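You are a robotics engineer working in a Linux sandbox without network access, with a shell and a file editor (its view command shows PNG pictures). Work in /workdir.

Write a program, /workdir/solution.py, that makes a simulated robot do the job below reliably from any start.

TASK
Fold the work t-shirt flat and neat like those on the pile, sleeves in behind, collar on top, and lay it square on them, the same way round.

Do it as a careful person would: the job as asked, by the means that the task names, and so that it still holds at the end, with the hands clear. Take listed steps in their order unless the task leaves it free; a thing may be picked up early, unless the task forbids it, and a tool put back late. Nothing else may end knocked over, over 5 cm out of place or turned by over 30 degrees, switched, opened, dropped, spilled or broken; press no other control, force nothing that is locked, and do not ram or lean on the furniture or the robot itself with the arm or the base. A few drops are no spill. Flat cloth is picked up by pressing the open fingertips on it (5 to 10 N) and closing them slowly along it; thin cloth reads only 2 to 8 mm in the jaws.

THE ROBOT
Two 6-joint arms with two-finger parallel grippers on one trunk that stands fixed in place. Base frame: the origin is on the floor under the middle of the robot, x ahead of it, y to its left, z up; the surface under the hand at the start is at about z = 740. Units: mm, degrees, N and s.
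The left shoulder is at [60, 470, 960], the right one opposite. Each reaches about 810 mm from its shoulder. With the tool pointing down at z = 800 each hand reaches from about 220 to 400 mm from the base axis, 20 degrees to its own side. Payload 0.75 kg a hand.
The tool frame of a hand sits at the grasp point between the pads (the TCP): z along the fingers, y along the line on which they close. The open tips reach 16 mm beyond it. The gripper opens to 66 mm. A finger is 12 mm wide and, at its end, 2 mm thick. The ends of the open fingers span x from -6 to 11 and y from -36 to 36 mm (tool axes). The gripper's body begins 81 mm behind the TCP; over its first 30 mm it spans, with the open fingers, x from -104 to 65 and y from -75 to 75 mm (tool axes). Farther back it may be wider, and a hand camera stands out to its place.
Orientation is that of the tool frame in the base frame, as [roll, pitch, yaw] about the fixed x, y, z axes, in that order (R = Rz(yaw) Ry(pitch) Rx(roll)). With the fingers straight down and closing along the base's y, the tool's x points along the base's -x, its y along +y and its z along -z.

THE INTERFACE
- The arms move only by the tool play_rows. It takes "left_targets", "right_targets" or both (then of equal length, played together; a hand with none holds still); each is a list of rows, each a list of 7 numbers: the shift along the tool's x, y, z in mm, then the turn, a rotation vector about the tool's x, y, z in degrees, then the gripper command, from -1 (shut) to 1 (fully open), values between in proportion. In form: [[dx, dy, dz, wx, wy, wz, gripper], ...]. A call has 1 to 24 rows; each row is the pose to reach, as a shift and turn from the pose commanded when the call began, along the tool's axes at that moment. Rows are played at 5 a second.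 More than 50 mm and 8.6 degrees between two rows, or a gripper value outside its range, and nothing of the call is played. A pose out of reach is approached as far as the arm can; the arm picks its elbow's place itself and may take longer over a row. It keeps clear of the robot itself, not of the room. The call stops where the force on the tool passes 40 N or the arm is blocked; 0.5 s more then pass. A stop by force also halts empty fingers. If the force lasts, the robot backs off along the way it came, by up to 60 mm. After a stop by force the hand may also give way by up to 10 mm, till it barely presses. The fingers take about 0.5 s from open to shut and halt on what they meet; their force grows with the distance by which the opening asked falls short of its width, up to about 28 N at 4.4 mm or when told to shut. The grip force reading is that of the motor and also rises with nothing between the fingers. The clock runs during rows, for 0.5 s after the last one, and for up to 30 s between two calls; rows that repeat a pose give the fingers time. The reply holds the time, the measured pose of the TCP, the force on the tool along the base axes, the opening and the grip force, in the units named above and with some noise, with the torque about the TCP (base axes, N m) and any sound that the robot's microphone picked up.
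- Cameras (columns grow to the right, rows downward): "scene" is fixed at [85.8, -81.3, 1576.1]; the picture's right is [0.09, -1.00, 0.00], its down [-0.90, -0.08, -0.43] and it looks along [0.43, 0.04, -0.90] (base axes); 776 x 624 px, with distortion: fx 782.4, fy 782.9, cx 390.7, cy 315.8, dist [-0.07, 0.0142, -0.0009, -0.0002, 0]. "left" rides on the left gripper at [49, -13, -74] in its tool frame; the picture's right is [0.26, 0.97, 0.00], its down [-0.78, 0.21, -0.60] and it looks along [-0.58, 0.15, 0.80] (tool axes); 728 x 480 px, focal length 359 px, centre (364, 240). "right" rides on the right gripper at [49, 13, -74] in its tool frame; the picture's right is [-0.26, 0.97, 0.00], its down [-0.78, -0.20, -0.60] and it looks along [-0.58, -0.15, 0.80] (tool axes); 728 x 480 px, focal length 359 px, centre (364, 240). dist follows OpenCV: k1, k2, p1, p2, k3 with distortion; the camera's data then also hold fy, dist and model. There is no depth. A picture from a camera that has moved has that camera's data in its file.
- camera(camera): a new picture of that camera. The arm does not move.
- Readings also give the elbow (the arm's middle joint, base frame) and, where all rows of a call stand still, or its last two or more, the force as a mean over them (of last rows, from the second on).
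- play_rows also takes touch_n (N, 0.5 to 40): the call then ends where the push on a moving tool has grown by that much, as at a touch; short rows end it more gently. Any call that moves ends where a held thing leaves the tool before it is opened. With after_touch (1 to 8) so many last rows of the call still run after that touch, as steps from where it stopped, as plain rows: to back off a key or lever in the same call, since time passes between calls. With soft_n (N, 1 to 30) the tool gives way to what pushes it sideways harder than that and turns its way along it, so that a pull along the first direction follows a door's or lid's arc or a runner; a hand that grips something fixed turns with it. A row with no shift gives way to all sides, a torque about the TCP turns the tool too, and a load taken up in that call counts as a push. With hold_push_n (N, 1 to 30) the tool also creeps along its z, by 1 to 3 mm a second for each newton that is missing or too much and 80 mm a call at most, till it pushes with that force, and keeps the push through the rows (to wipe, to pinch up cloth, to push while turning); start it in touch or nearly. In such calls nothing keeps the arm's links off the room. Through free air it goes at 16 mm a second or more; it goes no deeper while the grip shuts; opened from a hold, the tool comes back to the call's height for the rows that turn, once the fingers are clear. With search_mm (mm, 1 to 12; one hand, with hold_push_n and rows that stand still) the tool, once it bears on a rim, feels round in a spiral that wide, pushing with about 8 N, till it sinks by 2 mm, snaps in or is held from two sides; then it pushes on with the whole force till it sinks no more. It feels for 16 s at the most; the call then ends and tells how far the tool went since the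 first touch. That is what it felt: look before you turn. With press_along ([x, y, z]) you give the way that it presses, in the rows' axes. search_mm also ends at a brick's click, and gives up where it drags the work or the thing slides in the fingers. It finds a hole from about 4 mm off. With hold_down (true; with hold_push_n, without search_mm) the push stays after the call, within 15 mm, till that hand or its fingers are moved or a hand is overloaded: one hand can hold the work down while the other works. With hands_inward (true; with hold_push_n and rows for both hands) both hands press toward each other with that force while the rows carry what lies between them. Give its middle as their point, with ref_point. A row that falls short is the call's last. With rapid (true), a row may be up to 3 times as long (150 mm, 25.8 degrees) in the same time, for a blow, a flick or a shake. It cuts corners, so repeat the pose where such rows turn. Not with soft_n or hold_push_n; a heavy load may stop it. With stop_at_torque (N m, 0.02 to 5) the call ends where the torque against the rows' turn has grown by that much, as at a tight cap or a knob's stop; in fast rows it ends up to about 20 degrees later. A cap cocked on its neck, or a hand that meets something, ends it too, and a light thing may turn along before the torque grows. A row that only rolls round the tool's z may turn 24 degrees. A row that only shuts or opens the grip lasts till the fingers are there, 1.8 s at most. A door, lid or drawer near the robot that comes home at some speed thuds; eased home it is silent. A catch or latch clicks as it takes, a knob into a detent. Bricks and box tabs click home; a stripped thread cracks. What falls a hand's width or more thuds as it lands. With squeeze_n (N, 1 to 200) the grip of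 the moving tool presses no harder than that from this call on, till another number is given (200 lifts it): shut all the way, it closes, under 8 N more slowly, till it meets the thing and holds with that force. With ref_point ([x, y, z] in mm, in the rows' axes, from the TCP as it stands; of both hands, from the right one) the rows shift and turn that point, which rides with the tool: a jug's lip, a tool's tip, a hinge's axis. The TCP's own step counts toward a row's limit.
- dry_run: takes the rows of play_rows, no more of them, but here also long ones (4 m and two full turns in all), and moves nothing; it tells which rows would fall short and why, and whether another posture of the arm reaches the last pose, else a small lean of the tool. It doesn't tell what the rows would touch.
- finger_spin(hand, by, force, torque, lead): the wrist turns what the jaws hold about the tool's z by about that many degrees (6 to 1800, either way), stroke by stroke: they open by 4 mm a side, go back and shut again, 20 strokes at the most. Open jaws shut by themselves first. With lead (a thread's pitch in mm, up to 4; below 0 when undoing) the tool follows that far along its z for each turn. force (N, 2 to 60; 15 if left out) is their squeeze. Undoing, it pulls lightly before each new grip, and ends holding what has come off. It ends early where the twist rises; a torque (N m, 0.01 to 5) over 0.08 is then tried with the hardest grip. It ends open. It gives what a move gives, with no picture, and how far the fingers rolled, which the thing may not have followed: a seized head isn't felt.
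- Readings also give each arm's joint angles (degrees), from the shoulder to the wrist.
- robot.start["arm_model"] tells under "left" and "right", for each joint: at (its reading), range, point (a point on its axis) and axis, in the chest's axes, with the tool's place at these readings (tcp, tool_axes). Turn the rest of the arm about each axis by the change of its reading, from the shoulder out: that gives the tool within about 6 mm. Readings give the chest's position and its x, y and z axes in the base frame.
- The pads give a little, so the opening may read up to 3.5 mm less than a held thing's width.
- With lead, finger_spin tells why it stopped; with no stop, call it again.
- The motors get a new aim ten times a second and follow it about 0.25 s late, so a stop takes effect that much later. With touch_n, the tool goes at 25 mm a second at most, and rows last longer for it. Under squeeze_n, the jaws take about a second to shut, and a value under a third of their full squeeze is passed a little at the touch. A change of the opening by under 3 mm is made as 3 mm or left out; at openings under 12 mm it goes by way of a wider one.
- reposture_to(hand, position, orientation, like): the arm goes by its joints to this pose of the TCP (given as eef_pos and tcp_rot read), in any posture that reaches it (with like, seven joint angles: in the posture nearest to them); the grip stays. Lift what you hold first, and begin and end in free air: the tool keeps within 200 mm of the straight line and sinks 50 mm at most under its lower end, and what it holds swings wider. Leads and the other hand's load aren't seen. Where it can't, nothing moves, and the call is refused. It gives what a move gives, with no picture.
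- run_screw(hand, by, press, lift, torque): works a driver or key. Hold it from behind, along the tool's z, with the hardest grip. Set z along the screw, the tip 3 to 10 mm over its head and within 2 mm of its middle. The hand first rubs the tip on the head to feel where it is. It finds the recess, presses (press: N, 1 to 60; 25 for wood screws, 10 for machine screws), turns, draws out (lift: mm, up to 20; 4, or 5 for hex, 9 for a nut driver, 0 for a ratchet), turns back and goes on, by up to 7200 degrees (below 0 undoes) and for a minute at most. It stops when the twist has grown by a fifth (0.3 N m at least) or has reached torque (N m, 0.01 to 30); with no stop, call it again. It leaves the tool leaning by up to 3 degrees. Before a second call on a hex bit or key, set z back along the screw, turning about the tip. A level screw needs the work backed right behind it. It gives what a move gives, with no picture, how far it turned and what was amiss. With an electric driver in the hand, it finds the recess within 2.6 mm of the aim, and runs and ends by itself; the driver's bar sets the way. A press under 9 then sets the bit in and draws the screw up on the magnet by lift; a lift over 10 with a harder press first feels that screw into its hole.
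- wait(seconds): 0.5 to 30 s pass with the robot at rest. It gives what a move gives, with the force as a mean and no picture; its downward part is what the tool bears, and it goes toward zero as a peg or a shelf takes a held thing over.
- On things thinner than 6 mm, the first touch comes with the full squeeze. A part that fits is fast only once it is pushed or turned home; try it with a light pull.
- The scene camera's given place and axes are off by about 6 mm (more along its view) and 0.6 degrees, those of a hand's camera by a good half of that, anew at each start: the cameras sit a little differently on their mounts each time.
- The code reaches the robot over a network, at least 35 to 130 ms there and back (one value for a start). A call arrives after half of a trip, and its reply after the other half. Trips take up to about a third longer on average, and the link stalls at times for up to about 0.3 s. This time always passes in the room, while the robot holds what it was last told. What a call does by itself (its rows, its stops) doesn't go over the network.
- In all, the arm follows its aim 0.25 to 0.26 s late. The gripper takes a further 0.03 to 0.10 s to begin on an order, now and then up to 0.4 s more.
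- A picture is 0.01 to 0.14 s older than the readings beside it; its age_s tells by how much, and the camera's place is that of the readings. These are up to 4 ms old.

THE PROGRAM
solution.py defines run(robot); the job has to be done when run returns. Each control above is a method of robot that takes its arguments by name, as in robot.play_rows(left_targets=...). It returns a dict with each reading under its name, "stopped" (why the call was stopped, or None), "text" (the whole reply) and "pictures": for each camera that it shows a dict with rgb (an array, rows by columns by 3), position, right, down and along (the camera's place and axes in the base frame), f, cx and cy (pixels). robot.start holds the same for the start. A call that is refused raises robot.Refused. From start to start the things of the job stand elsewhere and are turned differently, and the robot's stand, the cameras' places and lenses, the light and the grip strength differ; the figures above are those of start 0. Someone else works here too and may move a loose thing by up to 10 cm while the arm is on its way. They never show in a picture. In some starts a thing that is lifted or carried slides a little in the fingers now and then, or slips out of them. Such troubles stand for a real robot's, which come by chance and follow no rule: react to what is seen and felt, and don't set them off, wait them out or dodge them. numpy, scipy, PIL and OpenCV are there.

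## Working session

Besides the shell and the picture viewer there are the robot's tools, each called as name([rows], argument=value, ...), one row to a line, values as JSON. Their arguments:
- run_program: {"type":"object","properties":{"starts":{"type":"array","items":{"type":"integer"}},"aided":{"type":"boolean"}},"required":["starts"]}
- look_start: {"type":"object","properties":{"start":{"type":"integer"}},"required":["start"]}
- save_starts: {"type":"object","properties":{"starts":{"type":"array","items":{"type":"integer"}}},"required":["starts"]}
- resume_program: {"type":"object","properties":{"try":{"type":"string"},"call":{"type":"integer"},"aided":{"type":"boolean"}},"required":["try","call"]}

Start 0 reads:
time: 0.0
left_eef_pos: [285.6, 46.7, 1068.9]
left_tcp_rot: [178.8, -0.7, 179.7]
left_ft_force: [0.5, -0.1, 0.2]
left_ft_torque: [0.02, -0.01, -0.01]
left_grip_width: 65.9
left_gripper_force: 0.1
left_joint angles: [61.9, 27.8, 0.0, 48.5, 0.1, 105.1, 61.6]
left_elbow: [151.0, 299.9, 1198.2]
right_eef_pos: [308.9, -172.1, 1080.9]
right_tcp_rot: [-179.1, -0.7, -179.8]
right_ft_force: [-0.4, -1.2, 0.4]
right_ft_torque: [-0.03, 0.06, 0.03]
right_grip_width: 65.9
right_gripper_force: 0.1
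right_joint angles: [50.1, 6.6, 0.0, 77.7, 0.0, 96.8, 49.9]
right_elbow: [119.9, -398.1, 1251.1]
chest position: [-0.3, 0.0, 960.0]
chest axes: [[1.0, -0.0002, 0.0], [0.0002, 1.0, 0.0], [0.0, 0.0, 1.0]]
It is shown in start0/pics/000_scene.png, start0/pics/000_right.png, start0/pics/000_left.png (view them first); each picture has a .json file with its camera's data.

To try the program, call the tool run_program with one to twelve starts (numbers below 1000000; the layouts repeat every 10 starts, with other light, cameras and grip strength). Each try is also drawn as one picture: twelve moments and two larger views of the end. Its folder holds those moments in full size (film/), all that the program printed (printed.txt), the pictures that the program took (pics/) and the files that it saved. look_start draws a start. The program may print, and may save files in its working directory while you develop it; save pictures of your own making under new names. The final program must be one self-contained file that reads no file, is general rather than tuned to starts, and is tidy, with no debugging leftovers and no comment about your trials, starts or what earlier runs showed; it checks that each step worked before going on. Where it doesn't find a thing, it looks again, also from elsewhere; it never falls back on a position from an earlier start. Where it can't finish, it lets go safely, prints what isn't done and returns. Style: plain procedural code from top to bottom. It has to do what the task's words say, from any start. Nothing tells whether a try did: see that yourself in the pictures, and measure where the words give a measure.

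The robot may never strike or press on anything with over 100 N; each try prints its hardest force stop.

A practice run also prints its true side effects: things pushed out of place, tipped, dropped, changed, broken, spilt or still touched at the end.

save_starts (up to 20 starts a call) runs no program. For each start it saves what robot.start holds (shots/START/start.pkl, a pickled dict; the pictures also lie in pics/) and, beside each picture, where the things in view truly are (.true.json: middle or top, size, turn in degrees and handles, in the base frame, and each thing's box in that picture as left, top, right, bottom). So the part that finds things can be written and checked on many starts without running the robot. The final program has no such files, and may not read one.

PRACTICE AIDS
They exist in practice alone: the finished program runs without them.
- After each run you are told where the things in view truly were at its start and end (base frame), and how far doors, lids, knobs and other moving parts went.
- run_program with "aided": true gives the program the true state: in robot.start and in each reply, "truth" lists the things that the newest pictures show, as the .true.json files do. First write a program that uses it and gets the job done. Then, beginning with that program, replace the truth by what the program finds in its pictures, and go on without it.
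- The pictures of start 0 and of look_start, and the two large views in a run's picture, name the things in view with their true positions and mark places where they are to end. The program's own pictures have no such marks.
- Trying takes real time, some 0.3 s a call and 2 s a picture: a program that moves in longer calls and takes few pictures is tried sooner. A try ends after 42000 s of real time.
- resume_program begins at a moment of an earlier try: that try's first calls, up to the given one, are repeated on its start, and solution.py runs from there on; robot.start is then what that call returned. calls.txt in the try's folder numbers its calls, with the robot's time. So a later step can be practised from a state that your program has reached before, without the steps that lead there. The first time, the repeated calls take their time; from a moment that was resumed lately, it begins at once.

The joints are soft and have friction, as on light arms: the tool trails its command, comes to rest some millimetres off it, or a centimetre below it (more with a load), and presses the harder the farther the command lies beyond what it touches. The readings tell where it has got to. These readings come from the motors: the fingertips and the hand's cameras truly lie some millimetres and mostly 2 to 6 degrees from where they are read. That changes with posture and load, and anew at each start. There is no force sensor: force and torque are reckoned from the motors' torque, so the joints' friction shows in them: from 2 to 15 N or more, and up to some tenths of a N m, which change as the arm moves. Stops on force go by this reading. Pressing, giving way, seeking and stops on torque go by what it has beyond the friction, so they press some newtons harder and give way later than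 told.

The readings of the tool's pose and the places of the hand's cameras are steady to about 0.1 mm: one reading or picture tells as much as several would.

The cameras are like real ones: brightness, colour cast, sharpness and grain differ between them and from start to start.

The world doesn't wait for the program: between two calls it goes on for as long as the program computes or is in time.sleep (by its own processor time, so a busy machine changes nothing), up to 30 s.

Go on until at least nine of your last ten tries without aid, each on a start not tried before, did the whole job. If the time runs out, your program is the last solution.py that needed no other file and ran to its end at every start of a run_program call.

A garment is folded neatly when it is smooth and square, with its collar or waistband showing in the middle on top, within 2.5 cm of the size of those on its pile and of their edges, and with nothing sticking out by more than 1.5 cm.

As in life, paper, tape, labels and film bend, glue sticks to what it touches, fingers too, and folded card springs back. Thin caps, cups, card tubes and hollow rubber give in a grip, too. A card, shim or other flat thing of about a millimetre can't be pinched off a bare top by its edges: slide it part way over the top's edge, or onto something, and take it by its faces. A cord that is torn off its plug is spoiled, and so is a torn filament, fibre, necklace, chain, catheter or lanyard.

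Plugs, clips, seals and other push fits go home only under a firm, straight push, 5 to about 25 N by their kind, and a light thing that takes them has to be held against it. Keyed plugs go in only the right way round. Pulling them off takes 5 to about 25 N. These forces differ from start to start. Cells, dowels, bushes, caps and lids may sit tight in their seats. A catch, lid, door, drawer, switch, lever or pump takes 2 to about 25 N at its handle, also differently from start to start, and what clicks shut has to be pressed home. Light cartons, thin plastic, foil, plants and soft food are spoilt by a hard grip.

```bash
cd /workdir; ls -laR . | head -50; cat start0/pics/*.json
```

```text
.:
total 16
drwxr-xr-x  4 agent agent 4096 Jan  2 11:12 .
drwxr-xr-x 22 root  root  4096 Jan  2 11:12 ..
drwxr-xr-x  2 agent agent 4096 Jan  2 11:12 pics
drwxr-xr-x  3 agent agent 4096 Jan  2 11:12 start0

./pics:
total 8
drwxr-xr-x 2 agent agent 4096 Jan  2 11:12 .
drwxr-xr-x 4 agent agent 4096 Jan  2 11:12 ..

./start0:
total 12
drwxr-xr-x 3 agent agent 4096 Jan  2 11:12 .
drwxr-xr-x 4 agent agent 4096 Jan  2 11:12 ..
drwxr-xr-x 2 agent agent 4096 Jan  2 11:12 pics

./start0/pics:
total 1456
drwxr-xr-x 2 agent agent   4096 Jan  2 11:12 .
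drwxr-xr-x 3 agent agent   4096 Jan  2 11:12 ..
-rw-r--r-- 1 agent agent    194 Jan  1  1970 000_left.json
-rw-r--r-- 1 agent agent 485682 Jan  1  1970 000_left.png
-rw-r--r-- 1 agent agent    199 Jan  1  1970 000_right.json
-rw-r--r-- 1 agent agent 396616 Jan  1  1970 000_right.png
-rw-r--r-- 1 agent agent    271 Jan  1  1970 000_scene.json
-rw-r--r-- 1 agent agent 581994 Jan  1  1970 000_scene.png
{"position": [237.8, 32.2, 1142.7], "right": [-0.2496, 0.968, 0.0237], "down": [0.7847, 0.1879, 0.5908], "along": [0.5674, 0.1661, -0.8064], "f": 359.1, "cx": 364.0, "cy": 240.0, "age_s": 0.042}{"position": [260.7, -157.2, 1155.4], "right": [0.2532, 0.9673, -0.0186], "down": [0.7842, -0.1939, 0.5893], "along": [0.5664, -0.1638, -0.8077], "f": 359.1, "cx": 364.0, "cy": 240.0, "age_s": 0.022}{"position": [85.8, -81.3, 1576.1], "right": [0.0917, -0.9958, 0.0], "down": [-0.8972, -0.0826, -0.4338], "along": [0.432, 0.0398, -0.901], "f": 782.4, "cx": 390.7, "cy": 315.8, "fy": 782.9, "dist": [-0.07, 0.0142, -0.0009, -0.0002, 0], "model": "radial", "age_s": 0.043}
```

View /workdir/start0/pics/000_scene.png

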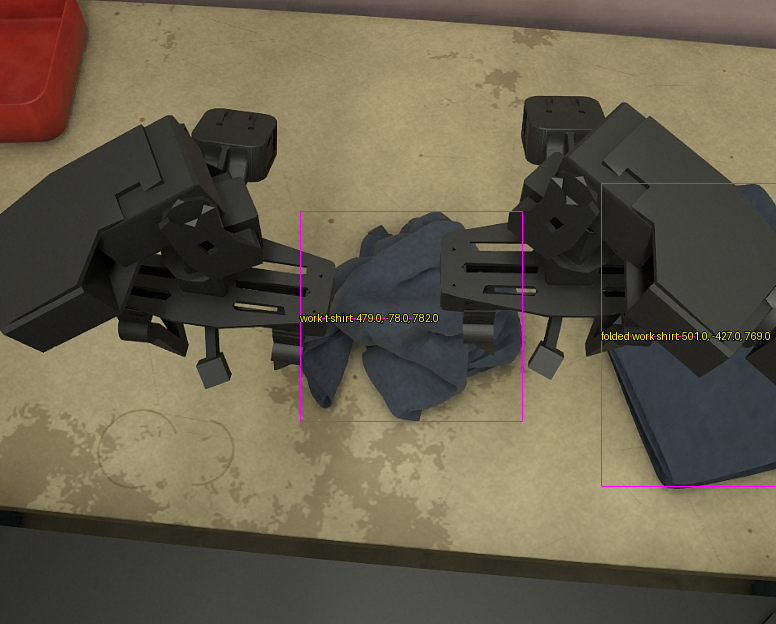

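View /workdir/start0/pics/000_right.png

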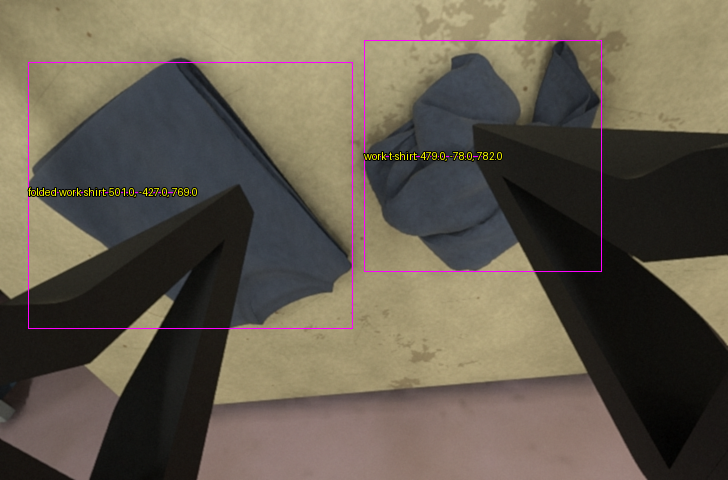

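View /workdir/start0/pics/000_left.png

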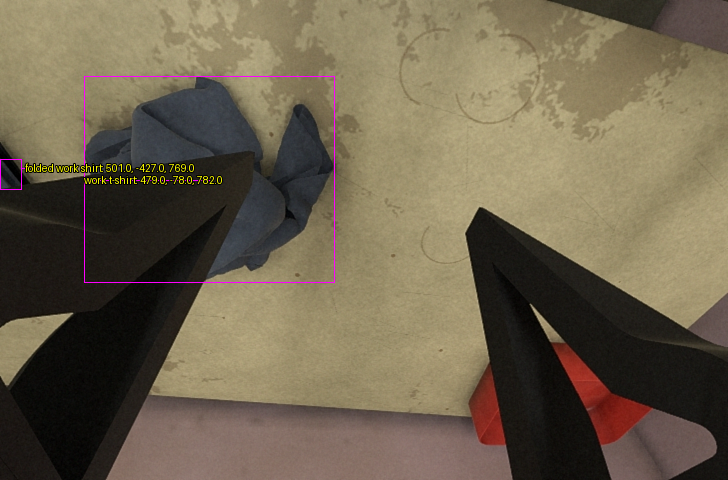

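save_starts(starts=[0,1,2,3,4,5,6,7,8,9,10,11,12,13,14,15,16,17,18,19])

```text
shots/0: start.pkl, pics/000_scene.true.json, pics/000_right.true.json, pics/000_left.true.json
shots/1: start.pkl, pics/000_scene.true.json, pics/000_right.true.json, pics/000_left.true.json
shots/2: start.pkl, pics/000_scene.true.json, pics/000_right.true.json, pics/000_left.true.json
shots/3: start.pkl, pics/000_scene.true.json, pics/000_right.true.json, pics/000_left.true.json
shots/4: start.pkl, pics/000_scene.true.json, pics/000_right.true.json, pics/000_left.true.json
shots/5: start.pkl, pics/000_scene.true.json, pics/000_right.true.json, pics/000_left.true.json
shots/6: start.pkl, pics/000_scene.true.json, pics/000_right.true.json, pics/000_left.true.json
shots/7: start.pkl, pics/000_scene.true.json, pics/000_right.true.json, pics/000_left.true.json
shots/8: start.pkl, pics/000_scene.true.json, pics/000_right.true.json, pics/000_left.true.json
shots/9: start.pkl, pics/000_scene.true.json, pics/000_right.true.json, pics/000_left.true.json
shots/10: start.pkl, pics/000_scene.true.json, pics/000_right.true.json, pics/000_left.true.json
shots/11: start.pkl, pics/000_scene.true.json, pics/000_right.true.json, pics/000_left.true.json
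shots/12: start.pkl, pics/000_scene.true.json, pics/000_right.true.json, pics/000_left.true.json
shots/13: start.pkl, pics/000_scene.true.json, pics/000_right.true.json, pics/000_left.true.json
shots/14: start.pkl, pics/000_scene.true.json, pics/000_right.true.json, pics/000_left.true.json
shots/15: start.pkl, pics/000_scene.true.json, pics/000_right.true.json, pics/000_left.true.json
shots/16: start.pkl, pics/000_scene.true.json, pics/000_right.true.json, pics/000_left.true.json
shots/17: start.pkl, pics/000_scene.true.json, pics/000_right.true.json, pics/000_left.true.json
shots/18: start.pkl, pics/000_scene.true.json, pics/000_right.true.json, pics/000_left.true.json
shots/19: start.pkl, pics/000_scene.true.json, pics/000_right.true.json, pics/000_left.true.json
```

```bash
cd /workdir; nproc; free -g; python3 -c "import sys, numpy, scipy, cv2, PIL; print(sys.version, numpy.__version__, scipy.__version__, cv2.__version__)"; pip list 2>/dev/null; which gcc g++ cc clang
```

```text
2
               total        used        free      shared  buff/cache   available
Mem:               3           0           3           0           0           3
Swap:              0           0           0
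3.13.15 (main, Aug  5 2026, 12:25:43) [GCC 15.3.0] 2.3.5 1.16.1 4.12.0which: no gcc in (/usr/local/sbin:/usr/local/bin:/usr/sbin:/usr/bin:/sbin:/bin)
which: no g++ in (/usr/local/sbin:/usr/local/bin:/usr/sbin:/usr/bin:/sbin:/bin)
which: no cc in (/usr/local/sbin:/usr/local/bin:/usr/sbin:/usr/bin:/sbin:/bin)
which: no clang in (/usr/local/sbin:/usr/local/bin:/usr/sbin:/usr/bin:/sbin:/bin)
```

```bash
cd /workdir; ls shots/0 shots/0/pics; for i in 0 1 2 3 4 5 6 7 8 9 10; do echo $i; cat shots/$i/pics/000_scene.true.json; echo; done; python3 -c "
import pickle
d=pickle.load(open('shots/0/start.pkl','rb'))
for k,v in d.items():
    if k!='pictures': print(k,v)
print(d['pictures'].keys(), d['pictures']['scene'].keys())
"; ls /usr/local/lib/python3.13/site-packages
```

```text
shots/0:
pics
start.pkl

shots/0/pics:
000_left.json
000_left.png
000_left.true.json
000_right.json
000_right.png
000_right.true.json
000_scene.json
000_scene.png
000_scene.true.json
0
{"time_s": 0.0, "things": [{"name": "work t-shirt", "centre": [479.0, -78.0, 782.0], "corners": [[609.0, -79.0, 751.0], [416.0, 59.0, 748.0], [353.0, 16.0, 747.0], [441.0, -204.0, 763.0]], "top_z": 869.0, "own_corners": [[448.0, -24.0, 742.0], [388.0, -80.0, 741.0], [519.0, -139.0, 741.0], [373.0, 32.0, 741.0]], "lies_open": 0.13, "neck": [506.0, -73.0, 748.0], "box": [300, 211, 522, 421]}, {"name": "folded work shirt", "centre": [501.0, -427.0, 769.0], "size": [286.0, 372.0, 20.0], "yaw": -69.0, "tilt": 0, "foot_top_z": [760.0, 779.0], "box": [601, 183, 787, 486]}]}
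1
{"time_s": 0.0, "things": [{"name": "work t-shirt", "centre": [374.0, 172.0, 782.0], "corners": [[500.0, 202.0, 751.0], [281.0, 290.0, 748.0], [229.0, 234.0, 747.0], [366.0, 41.0, 763.0]], "top_z": 869.0, "own_corners": [[331.0, 218.0, 742.0], [286.0, 149.0, 741.0], [427.0, 123.0, 741.0], [245.0, 254.0, 741.0]], "lies_open": 0.13, "neck": [399.0, 183.0, 748.0], "box": [284, 252, 503, 447]}, {"name": "folded work shirt", "centre": [399.0, -268.0, 769.0], "size": [286.0, 372.0, 20.0], "yaw": -80.0, "tilt": 0, "foot_top_z": [760.0, 779.0], "box": [578, 376, 787, 638]}, {"name": "folded work shirt", "centre": [404.0, -267.0, 749.0], "size": [286.0, 372.0, 20.0], "yaw": -83.0, "tilt": 0, "foot_top_z": [736.0, 762.0], "box": [573, 539, 611, 638]}]}
2
{"time_s": 0.0, "things": [{"name": "work t-shirt", "centre": [353.0, 138.0, 782.0], "corners": [[477.0, 103.0, 751.0], [329.0, 287.0, 748.0], [257.0, 263.0, 747.0], [282.0, 28.0, 763.0]], "top_z": 869.0, "own_corners": [[338.0, 199.0, 742.0], [265.0, 161.0, 741.0], [375.0, 69.0, 741.0], [280.0, 273.0, 741.0]], "lies_open": 0.13, "neck": [380.0, 136.0, 748.0], "box": [284, 194, 521, 403]}, {"name": "folded work shirt", "centre": [399.0, -308.0, 769.0], "size": [286.0, 372.0, 20.0], "yaw": -74.0, "tilt": 0, "foot_top_z": [760.0, 779.0], "box": [563, 370, 788, 638]}, {"name": "folded work shirt", "centre": [404.0, -314.0, 749.0], "size": [286.0, 372.0, 20.0], "yaw": -76.0, "tilt": 0, "foot_top_z": [736.0, 762.0], "box": [558, 591, 579, 638]}]}
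3
{"time_s": 0.0, "things": [{"name": "work t-shirt", "centre": [439.0, -140.0, 782.0], "corners": [[556.0, -194.0, 751.0], [439.0, 11.0, 748.0], [363.0, -2.0, 747.0], [352.0, -237.0, 763.0]], "top_z": 869.0, "own_corners": [[433.0, -77.0, 742.0], [355.0, -103.0, 741.0], [450.0, -211.0, 741.0], [388.0, 5.0, 741.0]], "lies_open": 0.13, "neck": [466.0, -146.0, 748.0], "box": [371, 294, 600, 519]}, {"name": "folded work shirt", "centre": [491.0, -438.0, 769.0], "size": [286.0, 372.0, 20.0], "yaw": -102.0, "tilt": 0, "foot_top_z": [760.0, 779.0], "box": [508, 500, 786, 639]}, {"name": "folded work shirt", "centre": [493.0, -444.0, 749.0], "size": [286.0, 372.0, 20.0], "yaw": -105.0, "tilt": 0, "foot_top_z": [736.0, 762.0], "box": [505, 541, 538, 639]}]}
4
{"time_s": 0.0, "things": [{"name": "work t-shirt", "centre": [444.0, 129.0, 782.0], "corners": [[565.0, 84.0, 751.0], [433.0, 280.0, 748.0], [358.0, 261.0, 747.0], [364.0, 25.0, 763.0]], "top_z": 869.0, "own_corners": [[434.0, 191.0, 742.0], [358.0, 159.0, 741.0], [460.0, 59.0, 741.0], [382.0, 270.0, 741.0]], "lies_open": 0.13, "neck": [471.0, 125.0, 748.0], "box": [166, 264, 379, 496]}, {"name": "folded work shirt", "centre": [452.0, -245.0, 769.0], "size": [286.0, 372.0, 20.0], "yaw": -80.0, "tilt": 0, "foot_top_z": [760.0, 779.0], "box": [216, -8, 550, 179]}, {"name": "folded work shirt", "centre": [457.0, -244.0, 749.0], "size": [286.0, 372.0, 20.0], "yaw": -82.0, "tilt": 0, "foot_top_z": [736.0, 762.0], "box": [371, 160, 483, 182]}]}
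5
{"time_s": 0.0, "things": [{"name": "work t-shirt", "centre": [418.0, -7.0, 782.0], "corners": [[539.0, -51.0, 751.0], [405.0, 144.0, 748.0], [331.0, 125.0, 747.0], [339.0, -111.0, 763.0]], "top_z": 869.0, "own_corners": [[408.0, 55.0, 742.0], [332.0, 23.0, 741.0], [435.0, -77.0, 741.0], [355.0, 133.0, 741.0]], "lies_open": 0.13, "neck": [445.0, -11.0, 748.0], "box": [178, 199, 398, 380]}, {"name": "folded work shirt", "centre": [385.0, -465.0, 769.0], "size": [286.0, 372.0, 20.0], "yaw": -87.0, "tilt": 0, "foot_top_z": [760.0, 779.0], "box": [440, 27, 788, 258]}, {"name": "folded work shirt", "centre": [390.0, -471.0, 749.0], "size": [286.0, 372.0, 20.0], "yaw": -90.0, "tilt": 0, "foot_top_z": [736.0, 762.0], "box": [501, 122, 785, 263]}]}
6
{"time_s": 0.0, "things": [{"name": "work t-shirt", "centre": [414.0, -26.0, 782.0], "corners": [[523.0, -97.0, 751.0], [435.0, 123.0, 748.0], [358.0, 121.0, 747.0], [314.0, -111.0, 763.0]], "top_z": 869.0, "own_corners": [[418.0, 37.0, 742.0], [336.0, 22.0, 741.0], [415.0, -99.0, 741.0], [384.0, 124.0, 741.0]], "lies_open": 0.13, "neck": [440.0, -36.0, 746.0], "box": [200, 239, 418, 431]}, {"name": "folded work shirt", "centre": [403.0, -433.0, 769.0], "size": [286.0, 372.0, 20.0], "yaw": -98.0, "tilt": 0, "foot_top_z": [760.0, 779.0], "box": [556, 196, 787, 480]}, {"name": "folded work shirt", "centre": [407.0, -444.0, 749.0], "size": [286.0, 372.0, 20.0], "yaw": -101.0, "tilt": 0, "foot_top_z": [736.0, 762.0], "box": [552, 248, 788, 495]}]}
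7
{"time_s": 0.0, "things": [{"name": "work t-shirt", "centre": [376.0, 81.0, 782.0], "corners": [[499.0, 40.0, 751.0], [360.0, 231.0, 748.0], [286.0, 211.0, 747.0], [300.0, -25.0, 763.0]], "top_z": 869.0, "own_corners": [[364.0, 143.0, 742.0], [289.0, 108.0, 741.0], [395.0, 12.0, 741.0], [310.0, 220.0, 741.0]], "lies_open": 0.13, "neck": [404.0, 78.0, 748.0], "box": [308, 233, 525, 419]}, {"name": "folded work shirt", "centre": [405.0, -367.0, 769.0], "size": [286.0, 372.0, 20.0], "yaw": -103.0, "tilt": 0, "foot_top_z": [760.0, 779.0], "box": [640, 334, 788, 605]}, {"name": "folded work shirt", "centre": [407.0, -373.0, 749.0], "size": [286.0, 372.0, 20.0], "yaw": -105.0, "tilt": 0, "foot_top_z": [736.0, 762.0], "box": [634, 422, 787, 619]}]}
8
{"time_s": 0.0, "things": [{"name": "work t-shirt", "centre": [394.0, -4.0, 782.0], "corners": [[513.0, -55.0, 751.0], [391.0, 147.0, 748.0], [316.0, 133.0, 747.0], [309.0, -103.0, 763.0]], "top_z": 869.0, "own_corners": [[388.0, 59.0, 742.0], [310.0, 31.0, 741.0], [407.0, -75.0, 741.0], [340.0, 140.0, 741.0]], "lies_open": 0.13, "neck": [421.0, -9.0, 748.0], "box": [229, 144, 449, 346]}, {"name": "folded work shirt", "centre": [411.0, -416.0, 769.0], "size": [286.0, 372.0, 20.0], "yaw": -78.0, "tilt": 0, "foot_top_z": [760.0, 779.0], "box": [588, 115, 787, 415]}, {"name": "folded work shirt", "centre": [416.0, -417.0, 749.0], "size": [286.0, 372.0, 20.0], "yaw": -81.0, "tilt": 0, "foot_top_z": [736.0, 762.0], "box": [595, 272, 788, 417]}]}
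9
{"time_s": 0.0, "things": [{"name": "work t-shirt", "centre": [478.0, 14.0, 782.0], "corners": [[602.0, -22.0, 751.0], [455.0, 164.0, 748.0], [382.0, 140.0, 747.0], [406.0, -95.0, 763.0]], "top_z": 869.0, "own_corners": [[463.0, 75.0, 742.0], [390.0, 38.0, 741.0], [499.0, -55.0, 741.0], [406.0, 150.0, 741.0]], "lies_open": 0.13, "neck": [505.0, 12.0, 748.0], "box": [247, 369, 428, 545]}, {"name": "folded work shirt", "centre": [455.0, -424.0, 769.0], "size": [286.0, 372.0, 20.0], "yaw": -100.0, "tilt": 0, "foot_top_z": [760.0, 779.0], "box": [-7, 333, 144, 590]}, {"name": "folded work shirt", "centre": [458.0, -433.0, 749.0], "size": [286.0, 372.0, 20.0], "yaw": -103.0, "tilt": 0, "foot_top_z": [736.0, 762.0], "box": [-7, 330, 148, 587]}]}
10
{"time_s": 0.0, "things": [{"name": "work t-shirt", "centre": [479.0, -78.0, 782.0], "corners": [[609.0, -79.0, 751.0], [416.0, 59.0, 748.0], [353.0, 16.0, 747.0], [441.0, -204.0, 763.0]], "top_z": 869.0, "own_corners": [[448.0, -24.0, 742.0], [388.0, -80.0, 741.0], [519.0, -139.0, 741.0], [373.0, 32.0, 741.0]], "lies_open": 0.13, "neck": [506.0, -73.0, 748.0], "box": [285, 212, 492, 437]}]}
stopped None
text time: 0.0
left_eef_pos: [285.6, 46.7, 1068.9]
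left_tcp_rot: [178.8, -0.7, 179.7]
left_ft_force: [0.5, -0.1, 0.2]
left_ft_torque: [0.02, -0.01, -0.01]
left_grip_width: 65.9
left_gripper_force: 0.1
left_joint angles: [61.9, 27.8, 0.0, 48.5, 0.1, 105.1, 61.6]
left_elbow: [151.0, 299.9, 1198.2]
right_eef_pos: [308.9, -172.1, 1080.9]
right_tcp_rot: [-179.1, -0.7, -179.8]
right_ft_force: [-0.4, -1.2, 0.4]
right_ft_torque: [-0.03, 0.06, 0.03]
right_grip_width: 65.9
right_gripper_force: 0.1
right_joint angles: [50.1, 6.6, 0.0, 77.7, 0.0, 96.8, 49.9]
right_elbow: [119.9, -398.1, 1251.1]
chest position: [-0.3, 0.0, 960.0]
chest axes: [[1.0, -0.0002, 0.0], [0.0002, 1.0, 0.0], [0.0, 0.0, 1.0]]
time 0.0
left_eef_pos [285.6, 46.7, 1068.9]
left_tcp_rot [178.8, -0.7, 179.7]
left_ft_force [0.5, -0.1, 0.2]
left_ft_torque [0.02, -0.01, -0.01]
left_grip_width 65.9
left_gripper_force 0.1
left_joint angles [61.9, 27.8, 0.0, 48.5, 0.1, 105.1, 61.6]
left_elbow [151.0, 299.9, 1198.2]
right_eef_pos [308.9, -172.1, 1080.9]
right_tcp_rot [-179.1, -0.7, -179.8]
right_ft_force [-0.4, -1.2, 0.4]
right_ft_torque [-0.03, 0.06, 0.03]
right_grip_width 65.9
right_gripper_force 0.1
right_joint angles [50.1, 6.6, 0.0, 77.7, 0.0, 96.8, 49.9]
right_elbow [119.9, -398.1, 1251.1]
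chest position [-0.3, 0.0, 960.0]
chest axes [[1.0, -0.0002, 0.0], [0.0002, 1.0, 0.0], [0.0, 0.0, 1.0]]
arm_model {'left': {'at': [61.92, 27.82, 0.0, 48.5, 0.08, 105.07, 61.61], 'range': [[-175.0, 175.0], [-104.0, 70.0], [0.0, 0.0], [2.0, 178.0], [-175.0, 175.0], [-105.0, 126.0], [-175.0, 175.0]], 'point': [[60.0, 470.0, -48.0], [60.0, 470.0, 0.0], [60.0, 470.0, 0.0], [150.7, 300.0, 237.5], [242.2, 128.6, 284.9], [287.9, 42.9, 308.5], [286.6, 45.0, 203.8]], 'axis': [[0.0, 0.0, -1.0], [0.8823, 0.4708, 0.0], [0.0, 0.0, 0.0], [0.8823, 0.4708, 0.0], [-0.4574, 0.8572, -0.2366], [0.8824, 0.4705, -0.0014], [0.0126, -0.0207, 0.9997]], 'slides': [False, False, False, False, False, False, False], 'tcp': [285.5, 47.0, 108.8], 'tool_axes': [[-0.9999, 0.0048, 0.0119], [0.005, 0.9998, 0.0206], [-0.0118, 0.0207, -0.9997]]}, 'right': {'at': [50.15, 6.64, 0.0, 77.71, -0.01, 96.85, 49.85], 'range': [[-175.0, 175.0], [-104.0, 70.0], [0.0, 0.0], [2.0, 178.0], [-175.0, 175.0], [-105.0, 126.0], [-175.0, 175.0]], 'point': [[60.0, -470.0, -48.1], [60.0, -470.0, 0.0], [60.0, -470.0, 0.0], [120.1, -398.0, 291.1], [247.7, -245.2, 310.8], [311.4, -168.8, 320.6], [310.1, -170.5, 215.9]], 'axis': [[0.0, 0.0, 1.0], [-0.7677, 0.6408, 0.0], [0.0, 0.0, 0.0], [-0.7677, 0.6408, 0.0], [0.6377, 0.764, 0.0984], [-0.7677, 0.6409, -0.0003], [-0.0132, -0.0162, -0.9998]], 'slides': [False, False, False, False, False, False, False], 'tcp': [308.9, -172.0, 120.9], 'tool_axes': [[-0.9999, -0.0042, 0.0125], [-0.0044, 0.9999, -0.0161], [-0.0124, -0.0162, -0.9998]]}}
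```

```bash
cd /workdir; python3 -c "
import cv2, numpy as np
ims=[cv2.resize(cv2.imread(f'shots/{i}/pics/000_scene.png'),None,fx=.6,fy=.6,interpolation=cv2.INTER_AREA) for i in range(12)]
for i,m in enumerate(ims): cv2.putText(m,str(i),(10,30),0,1,(0,255,255),2)
cv2.imwrite('pics/m.png',np.vstack([np.hstack(ims[i:i+4]) for i in (0,4,8)]))
"
```

```text
(no output)
```

View /workdir/pics/m.png

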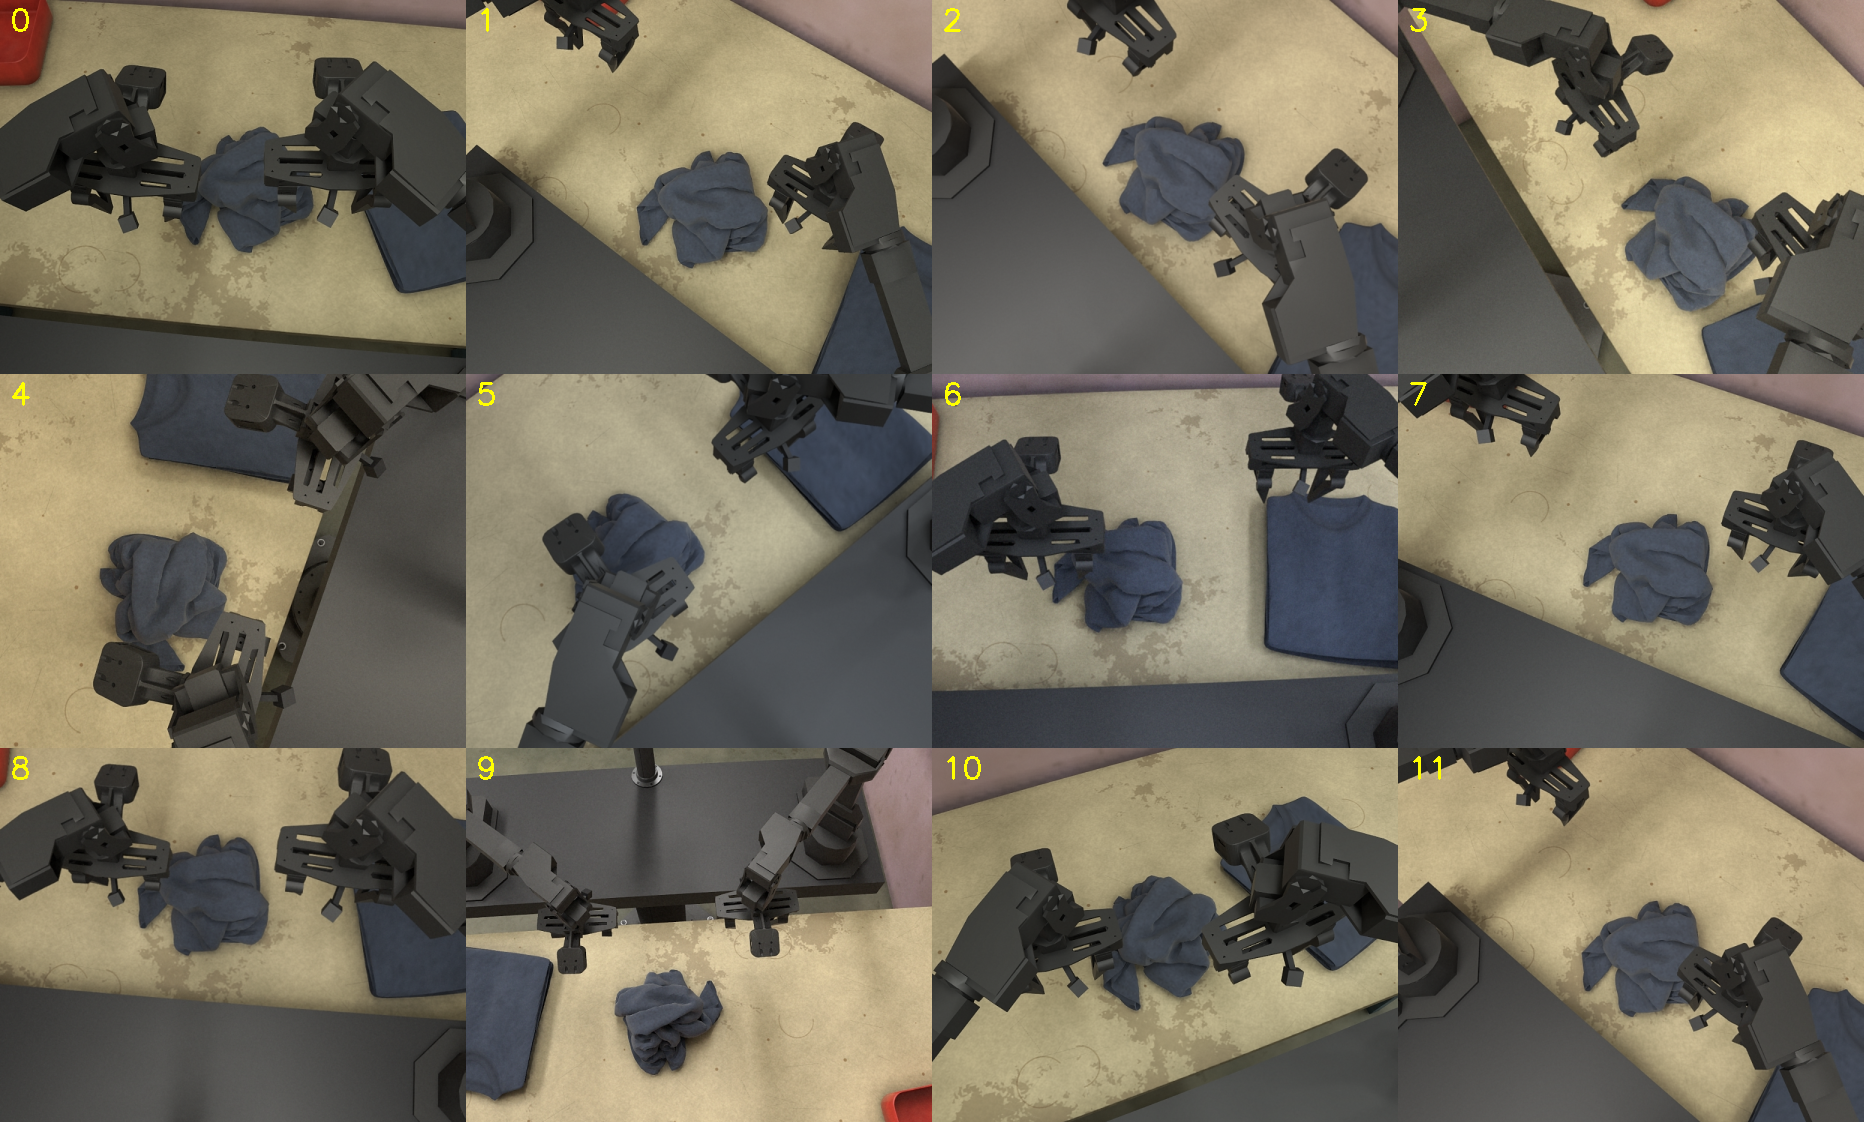

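```bash
cd /workdir; mkdir -p tools; cat > tools/cam.py <<'E'
import numpy as np, cv2, json, pickle
def project(c,P):
    P=np.asarray(P,float); d=P-np.array(c['position'])
    z=d@np.array(c['along']); x=d@np.array(c['right'])/z; y=d@np.array(c['down'])/z
    if c.get('dist') is not None:
        k1,k2,p1,p2,k3=c['dist']; r2=np.minimum(x*x+y*y,3)
        s=1+k1*r2+k2*r2**2+k3*r2**3
        x,y=x*s+2*p1*x*y+p2*(r2+2*x*x), y*s+p1*(r2+2*y*y)+2*p2*x*y
    u=c['f']*x+c['cx']; v=c.get('fy',c['f'])*y+c['cy']
    u=np.where(z>1,u,-1e4); v=np.where(z>1,v,-1e4)
    return np.stack([u,v],-1)
def top(c,rgb,z=740,x0=1000,y0=900,w=1800,h=1000,s=2):
    r,cc=np.mgrid[0:h//s,0:w//s]
    P=np.stack([x0-r*s,y0-cc*s,np.full(r.shape,z)],-1)
    uv=project(c,P).astype(np.float32)
    return cv2.remap(rgb,uv[...,0],uv[...,1],cv2.INTER_LINEAR)
def grid(im,x0=1000,y0=900,s=2,step=100):
    im=im.copy()
    for x in range(-500,1500,step):
        for y in range(-1500,1500,step):
            p=(int((y0-y)/s),int((x0-x)/s))
            cv2.circle(im,p,2 if x and y else 3,(0,255,255) if x%500 and y%500 else (0,0,255),-1)
    return im
def load(path):
    return json.load(open(path+'.json')), cv2.imread(path+'.png')
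E
python3 -c "
import sys; sys.path.insert(0,'tools')
from cam import *
for i in range(20):
    d=pickle.load(open(f'shots/{i}/start.pkl','rb')); c=d['pictures']['scene']
    print(i,c['position'],c['along'],c['f'],c['rgb'].shape,d['left_eef_pos'],d['right_eef_pos'],d['chest position'], d['pictures']['left']['f'],d['pictures']['left'].get('dist'))
rows=[]
for i in (0,1,4,9):
    r=[]
    for n in ('scene','left','right'):
        c,im=load(f'shots/{i}/pics/000_{n}')
        r.append(grid(top(c,im,s=3),s=3))
    rows.append(np.hstack(r))
cv2.imwrite('pics/m.png',np.vstack(rows))
"; python3 -c "import numpy,os; print(os.listdir(os.path.dirname(os.path.dirname(numpy.__file__))))"
```

```text
0 [  85.8  -81.3 1576.1] [ 0.432   0.0398 -0.901 ] 782.4 (624, 776, 3) [285.6, 46.7, 1068.9] [308.9, -172.1, 1080.9] [-0.3, 0.0, 960.0] 359.1 None
1 [ 104.8  -12.8 1621.3] [ 0.3113  0.2375 -0.9202] 767.0 (624, 776, 3) [361.5, 372.5, 1093.0] [351.4, 3.0, 983.2] [-0.0, 0.1, 960.1] 359.1 None
2 [ 166.3  -13.3 1610.1] [ 0.1714  0.1779 -0.969 ] 779.8 (624, 776, 3) [335.9, 250.2, 1078.6] [284.1, -46.1, 1044.7] [0.0, 0.2, 959.9] 359.1 None
3 [ 205.8 -270.1 1588. ] [ 0.2163  0.327  -0.9199] 782.4 (624, 776, 3) [350.6, 39.2, 983.8] [408.1, -291.2, 1061.3] [-0.0, 0.0, 960.0] 359.1 None
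4 [ 312.2  113.6 1621. ] [ 0.0314 -0.0863 -0.9958] 782.4 (624, 776, 3) [293.9, 198.2, 1093.0] [275.5, -85.4, 1067.7] [-0.2, -0.2, 960.1] 359.1 None
5 [ 212.3    4.3 1625.5] [ 0.138  -0.1129 -0.984 ] 782.4 (624, 776, 3) [283.4, 53.6, 1051.0] [355.2, -220.7, 1023.5] [0.0, 0.2, 959.9] 359.1 None
6 [  31.4  -90.  1589.3] [ 0.4241 -0.0165 -0.9055] 782.4 (624, 776, 3) [284.4, 50.2, 1054.5] [411.4, -281.1, 1021.9] [0.2, -0.1, 959.8] 359.1 None
7 [  59.5   -3.5 1634.9] [ 0.3289  0.1344 -0.9347] 782.4 (624, 776, 3) [345.3, 306.1, 1104.3] [344.1, -72.4, 1028.6] [-0.2, 0.0, 960.1] 359.1 None
8 [ 120.1  -67.4 1618.9] [ 0.2135  0.0168 -0.9768] 782.4 (624, 776, 3) [335.0, 111.0, 985.0] [307.3, -174.7, 1100.6] [-0.0, -0.0, 959.9] 359.1 None
9 [ 730.    86.7 1899.1] [-0.3844  0.0276 -0.9227] 782.4 (624, 776, 3) [354.4, 221.4, 1028.0] [334.6, -111.8, 985.4] [0.1, 0.1, 960.2] 359.1 None
10 [ 106.2   49.2 1590.2] [ 0.3945 -0.1448 -0.9074] 782.4 (624, 776, 3) [340.7, 93.6, 1029.6] [258.9, -129.1, 1097.5] [-0.2, -0.0, 960.0] 359.1 None
11 [ 120.7    9.  1613.7] [ 0.2741  0.2338 -0.9329] 750.4 (624, 776, 3) [383.8, 409.4, 1025.0] [286.4, 12.3, 984.0] [-0.1, 0.0, 959.9] 359.1 None
12 [  88.8  156.1 1639.3] [ 0.2765 -0.0524 -0.9596] 782.4 (624, 776, 3) [348.3, 282.9, 1087.5] [278.6, -74.7, 1068.4] [-0.0, 0.0, 960.1] 359.1 None
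13 [ 132.7   37.2 1584.2] [ 0.3554 -0.2059 -0.9117] 782.4 (624, 776, 3) [344.9, 75.8, 1027.2] [289.4, -204.1, 1115.5] [0.0, -0.0, 960.1] 359.1 None
14 [ 156.6  114.4 1599.7] [ 0.3212 -0.0149 -0.9469] 782.4 (624, 776, 3) [293.6, 198.3, 1106.4] [340.0, -91.0, 1017.7] [-0.1, 0.0, 960.0] 359.1 None
15 [ 460.5  -69.5 1606.8] [-0.2831  0.0919 -0.9547] 782.4 (624, 776, 3) [283.1, 56.6, 1060.8] [296.4, -194.6, 1088.5] [-0.0, 0.1, 960.0] 359.1 None
16 [  26.3    9.6 1570.2] [ 0.4395 -0.1206 -0.8901] 782.4 (624, 776, 3) [284.5, 49.3, 1044.2] [358.9, -213.4, 1013.5] [0.1, 0.0, 959.9] 359.1 None
17 [ 113.9   43.3 1610.4] [ 0.2254 -0.0424 -0.9733] 782.4 (624, 776, 3) [299.3, 189.3, 1085.0] [349.8, -28.3, 1015.7] [-0.1, -0.2, 959.9] 359.1 None
18 [  28.5 -120.5 1582.7] [ 0.3742  0.1511 -0.915 ] 782.4 (624, 776, 3) [316.8, 157.3, 1023.1] [320.4, -148.6, 1056.2] [-0.2, 0.3, 960.0] 359.1 None
19 [ 223.6  114.4 1608.3] [ 0.191  -0.1651 -0.9676] 782.4 (624, 776, 3) [261.1, 126.3, 1094.6] [342.1, -82.7, 984.6] [-0.1, 0.0, 960.0] 359.1 None
['numpy.libs', 'mujoco', 'glfw', 'absl', 'numpy', 'mujoco.libs', 'pyopengl-3.1.10.dist-info', 'scipy', 'scipy-1.16.1.dist-info', 'pillow-12.3.0.dist-info', 'fsspec-2024.12.0.dist-info', 'fsspec', 'numpy-2.3.5.dist-info', 'importlib_resources', 'absl_py-2.2.2.dist-info', 'etils', 'glfw-2.10.0.dist-info', 'OpenGL', 'zipp', 'mujoco-3.10.0.dist-info', '__pycache__', 'PIL', 'pillow.libs', 'etils-1.12.0.dist-info', 'typing_extensions-4.15.0.dist-info', 'typing_extensions.py', 'importlib_resources-6.4.4.dist-info', 'zipp-3.21.0.dist-info', 'scipy.libs']
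```

View /workdir/pics/m.png

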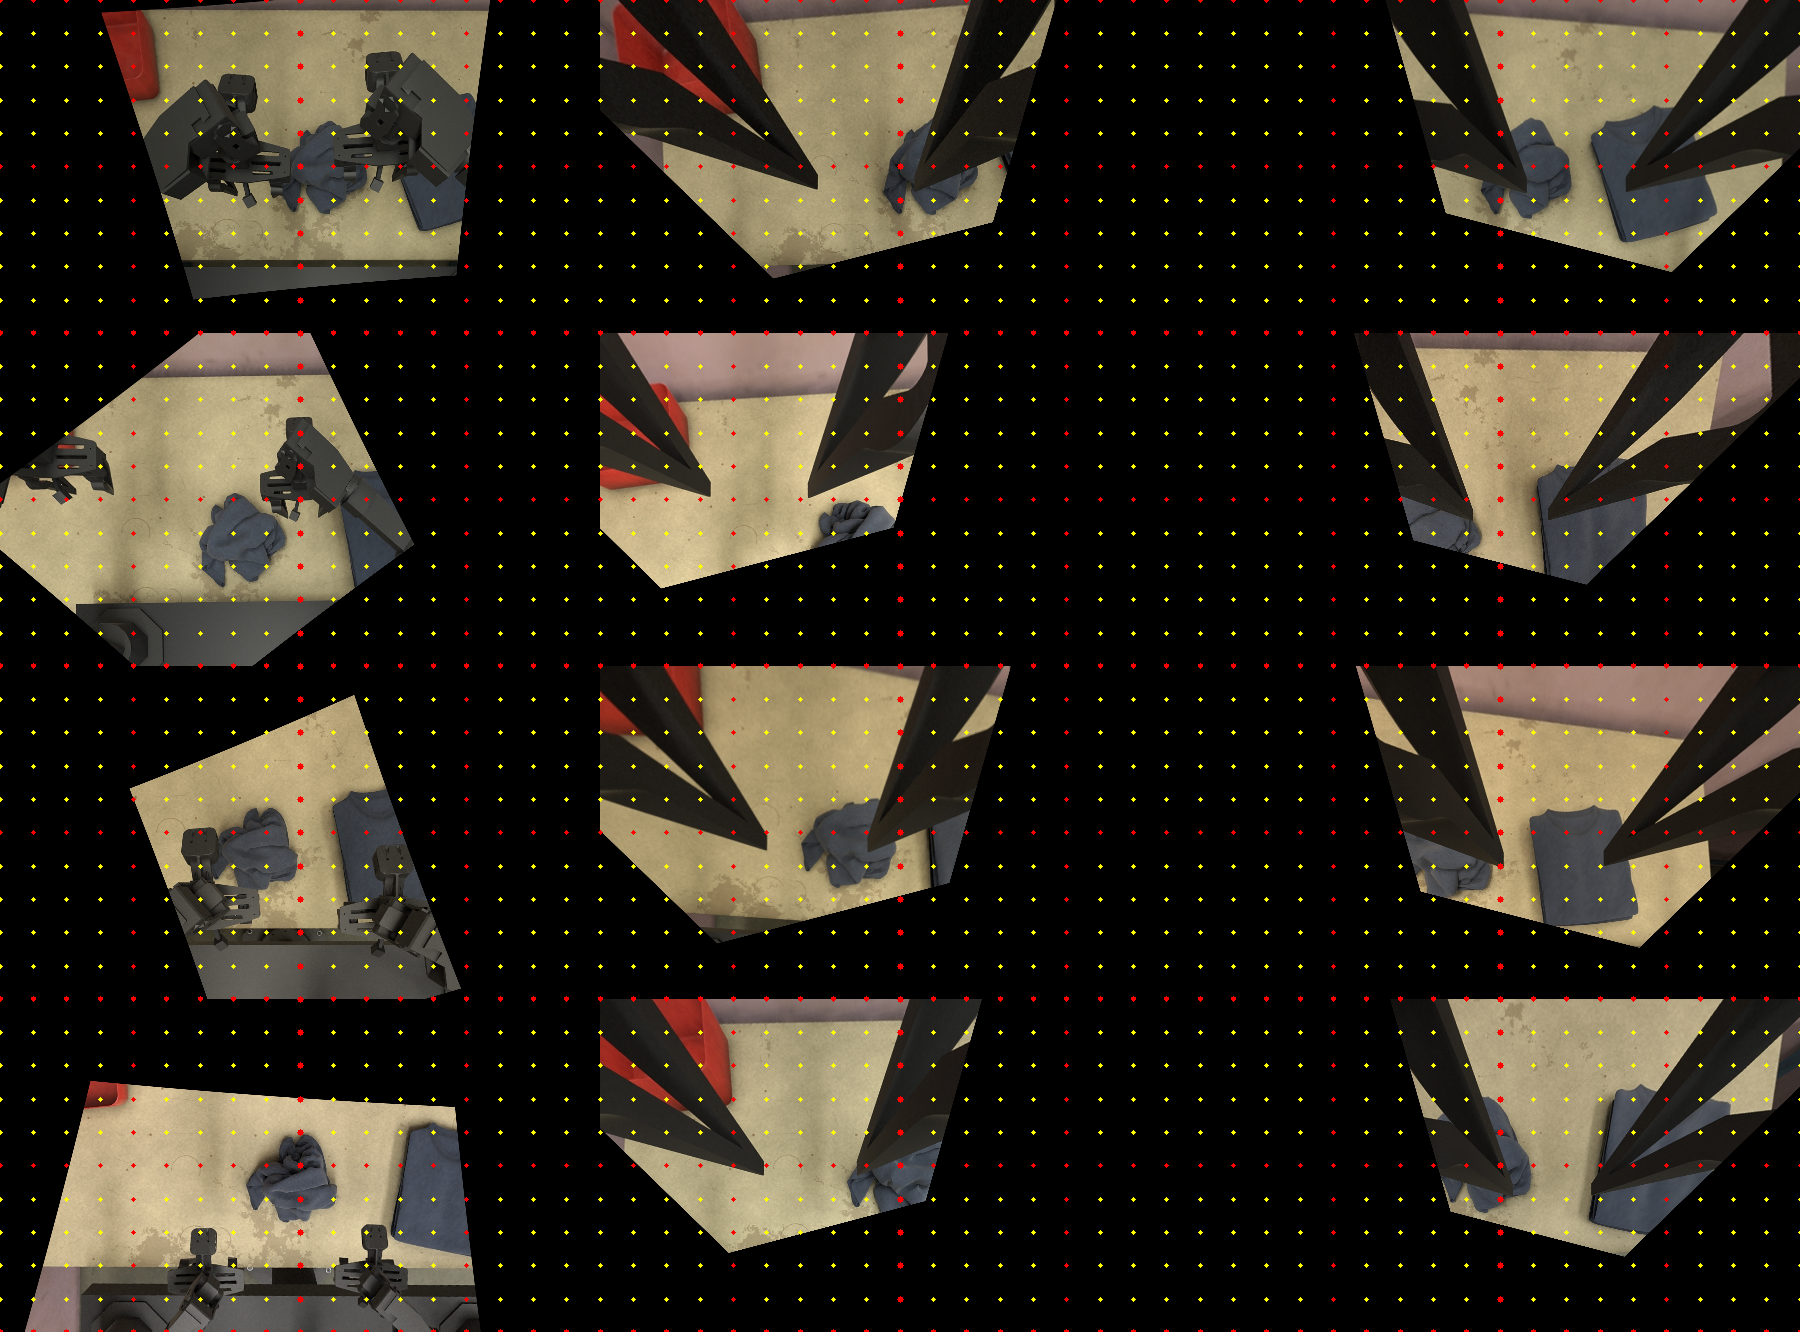

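look_start(start=6)

```text
time: 0.0
left_eef_pos: [284.4, 50.2, 1054.5]
left_tcp_rot: [178.7, -0.7, 179.8]
left_ft_force: [0.6, -0.2, 0.7]
left_ft_torque: [0.01, 0.0, 0.0]
left_grip_width: 66.0
left_gripper_force: 0.1
left_joint angles: [61.8, 26.1, 0.0, 54.1, 0.1, 101.3, 61.6]
left_elbow: [148.0, 306.2, 1203.0]
right_eef_pos: [411.4, -281.1, 1021.9]
right_tcp_rot: [-179.3, -1.2, -179.9]
right_ft_force: [-1.0, 0.2, 0.8]
right_ft_torque: [0.02, -0.01, -0.01]
right_grip_width: 66.0
right_gripper_force: 0.0
right_joint angles: [28.3, 8.9, 0.0, 86.0, 0.0, 86.5, 28.1]
right_elbow: [152.0, -419.9, 1247.1]
chest position: [0.2, -0.1, 959.8]
chest axes: [[1.0, -0.0002, 0.0], [0.0002, 1.0, 0.0], [0.0, 0.0, 1.0]]
pictures: runs/002_start6/pics/000_scene.png, runs/002_start6/pics/000_right.png, runs/002_start6/pics/000_left.png
```

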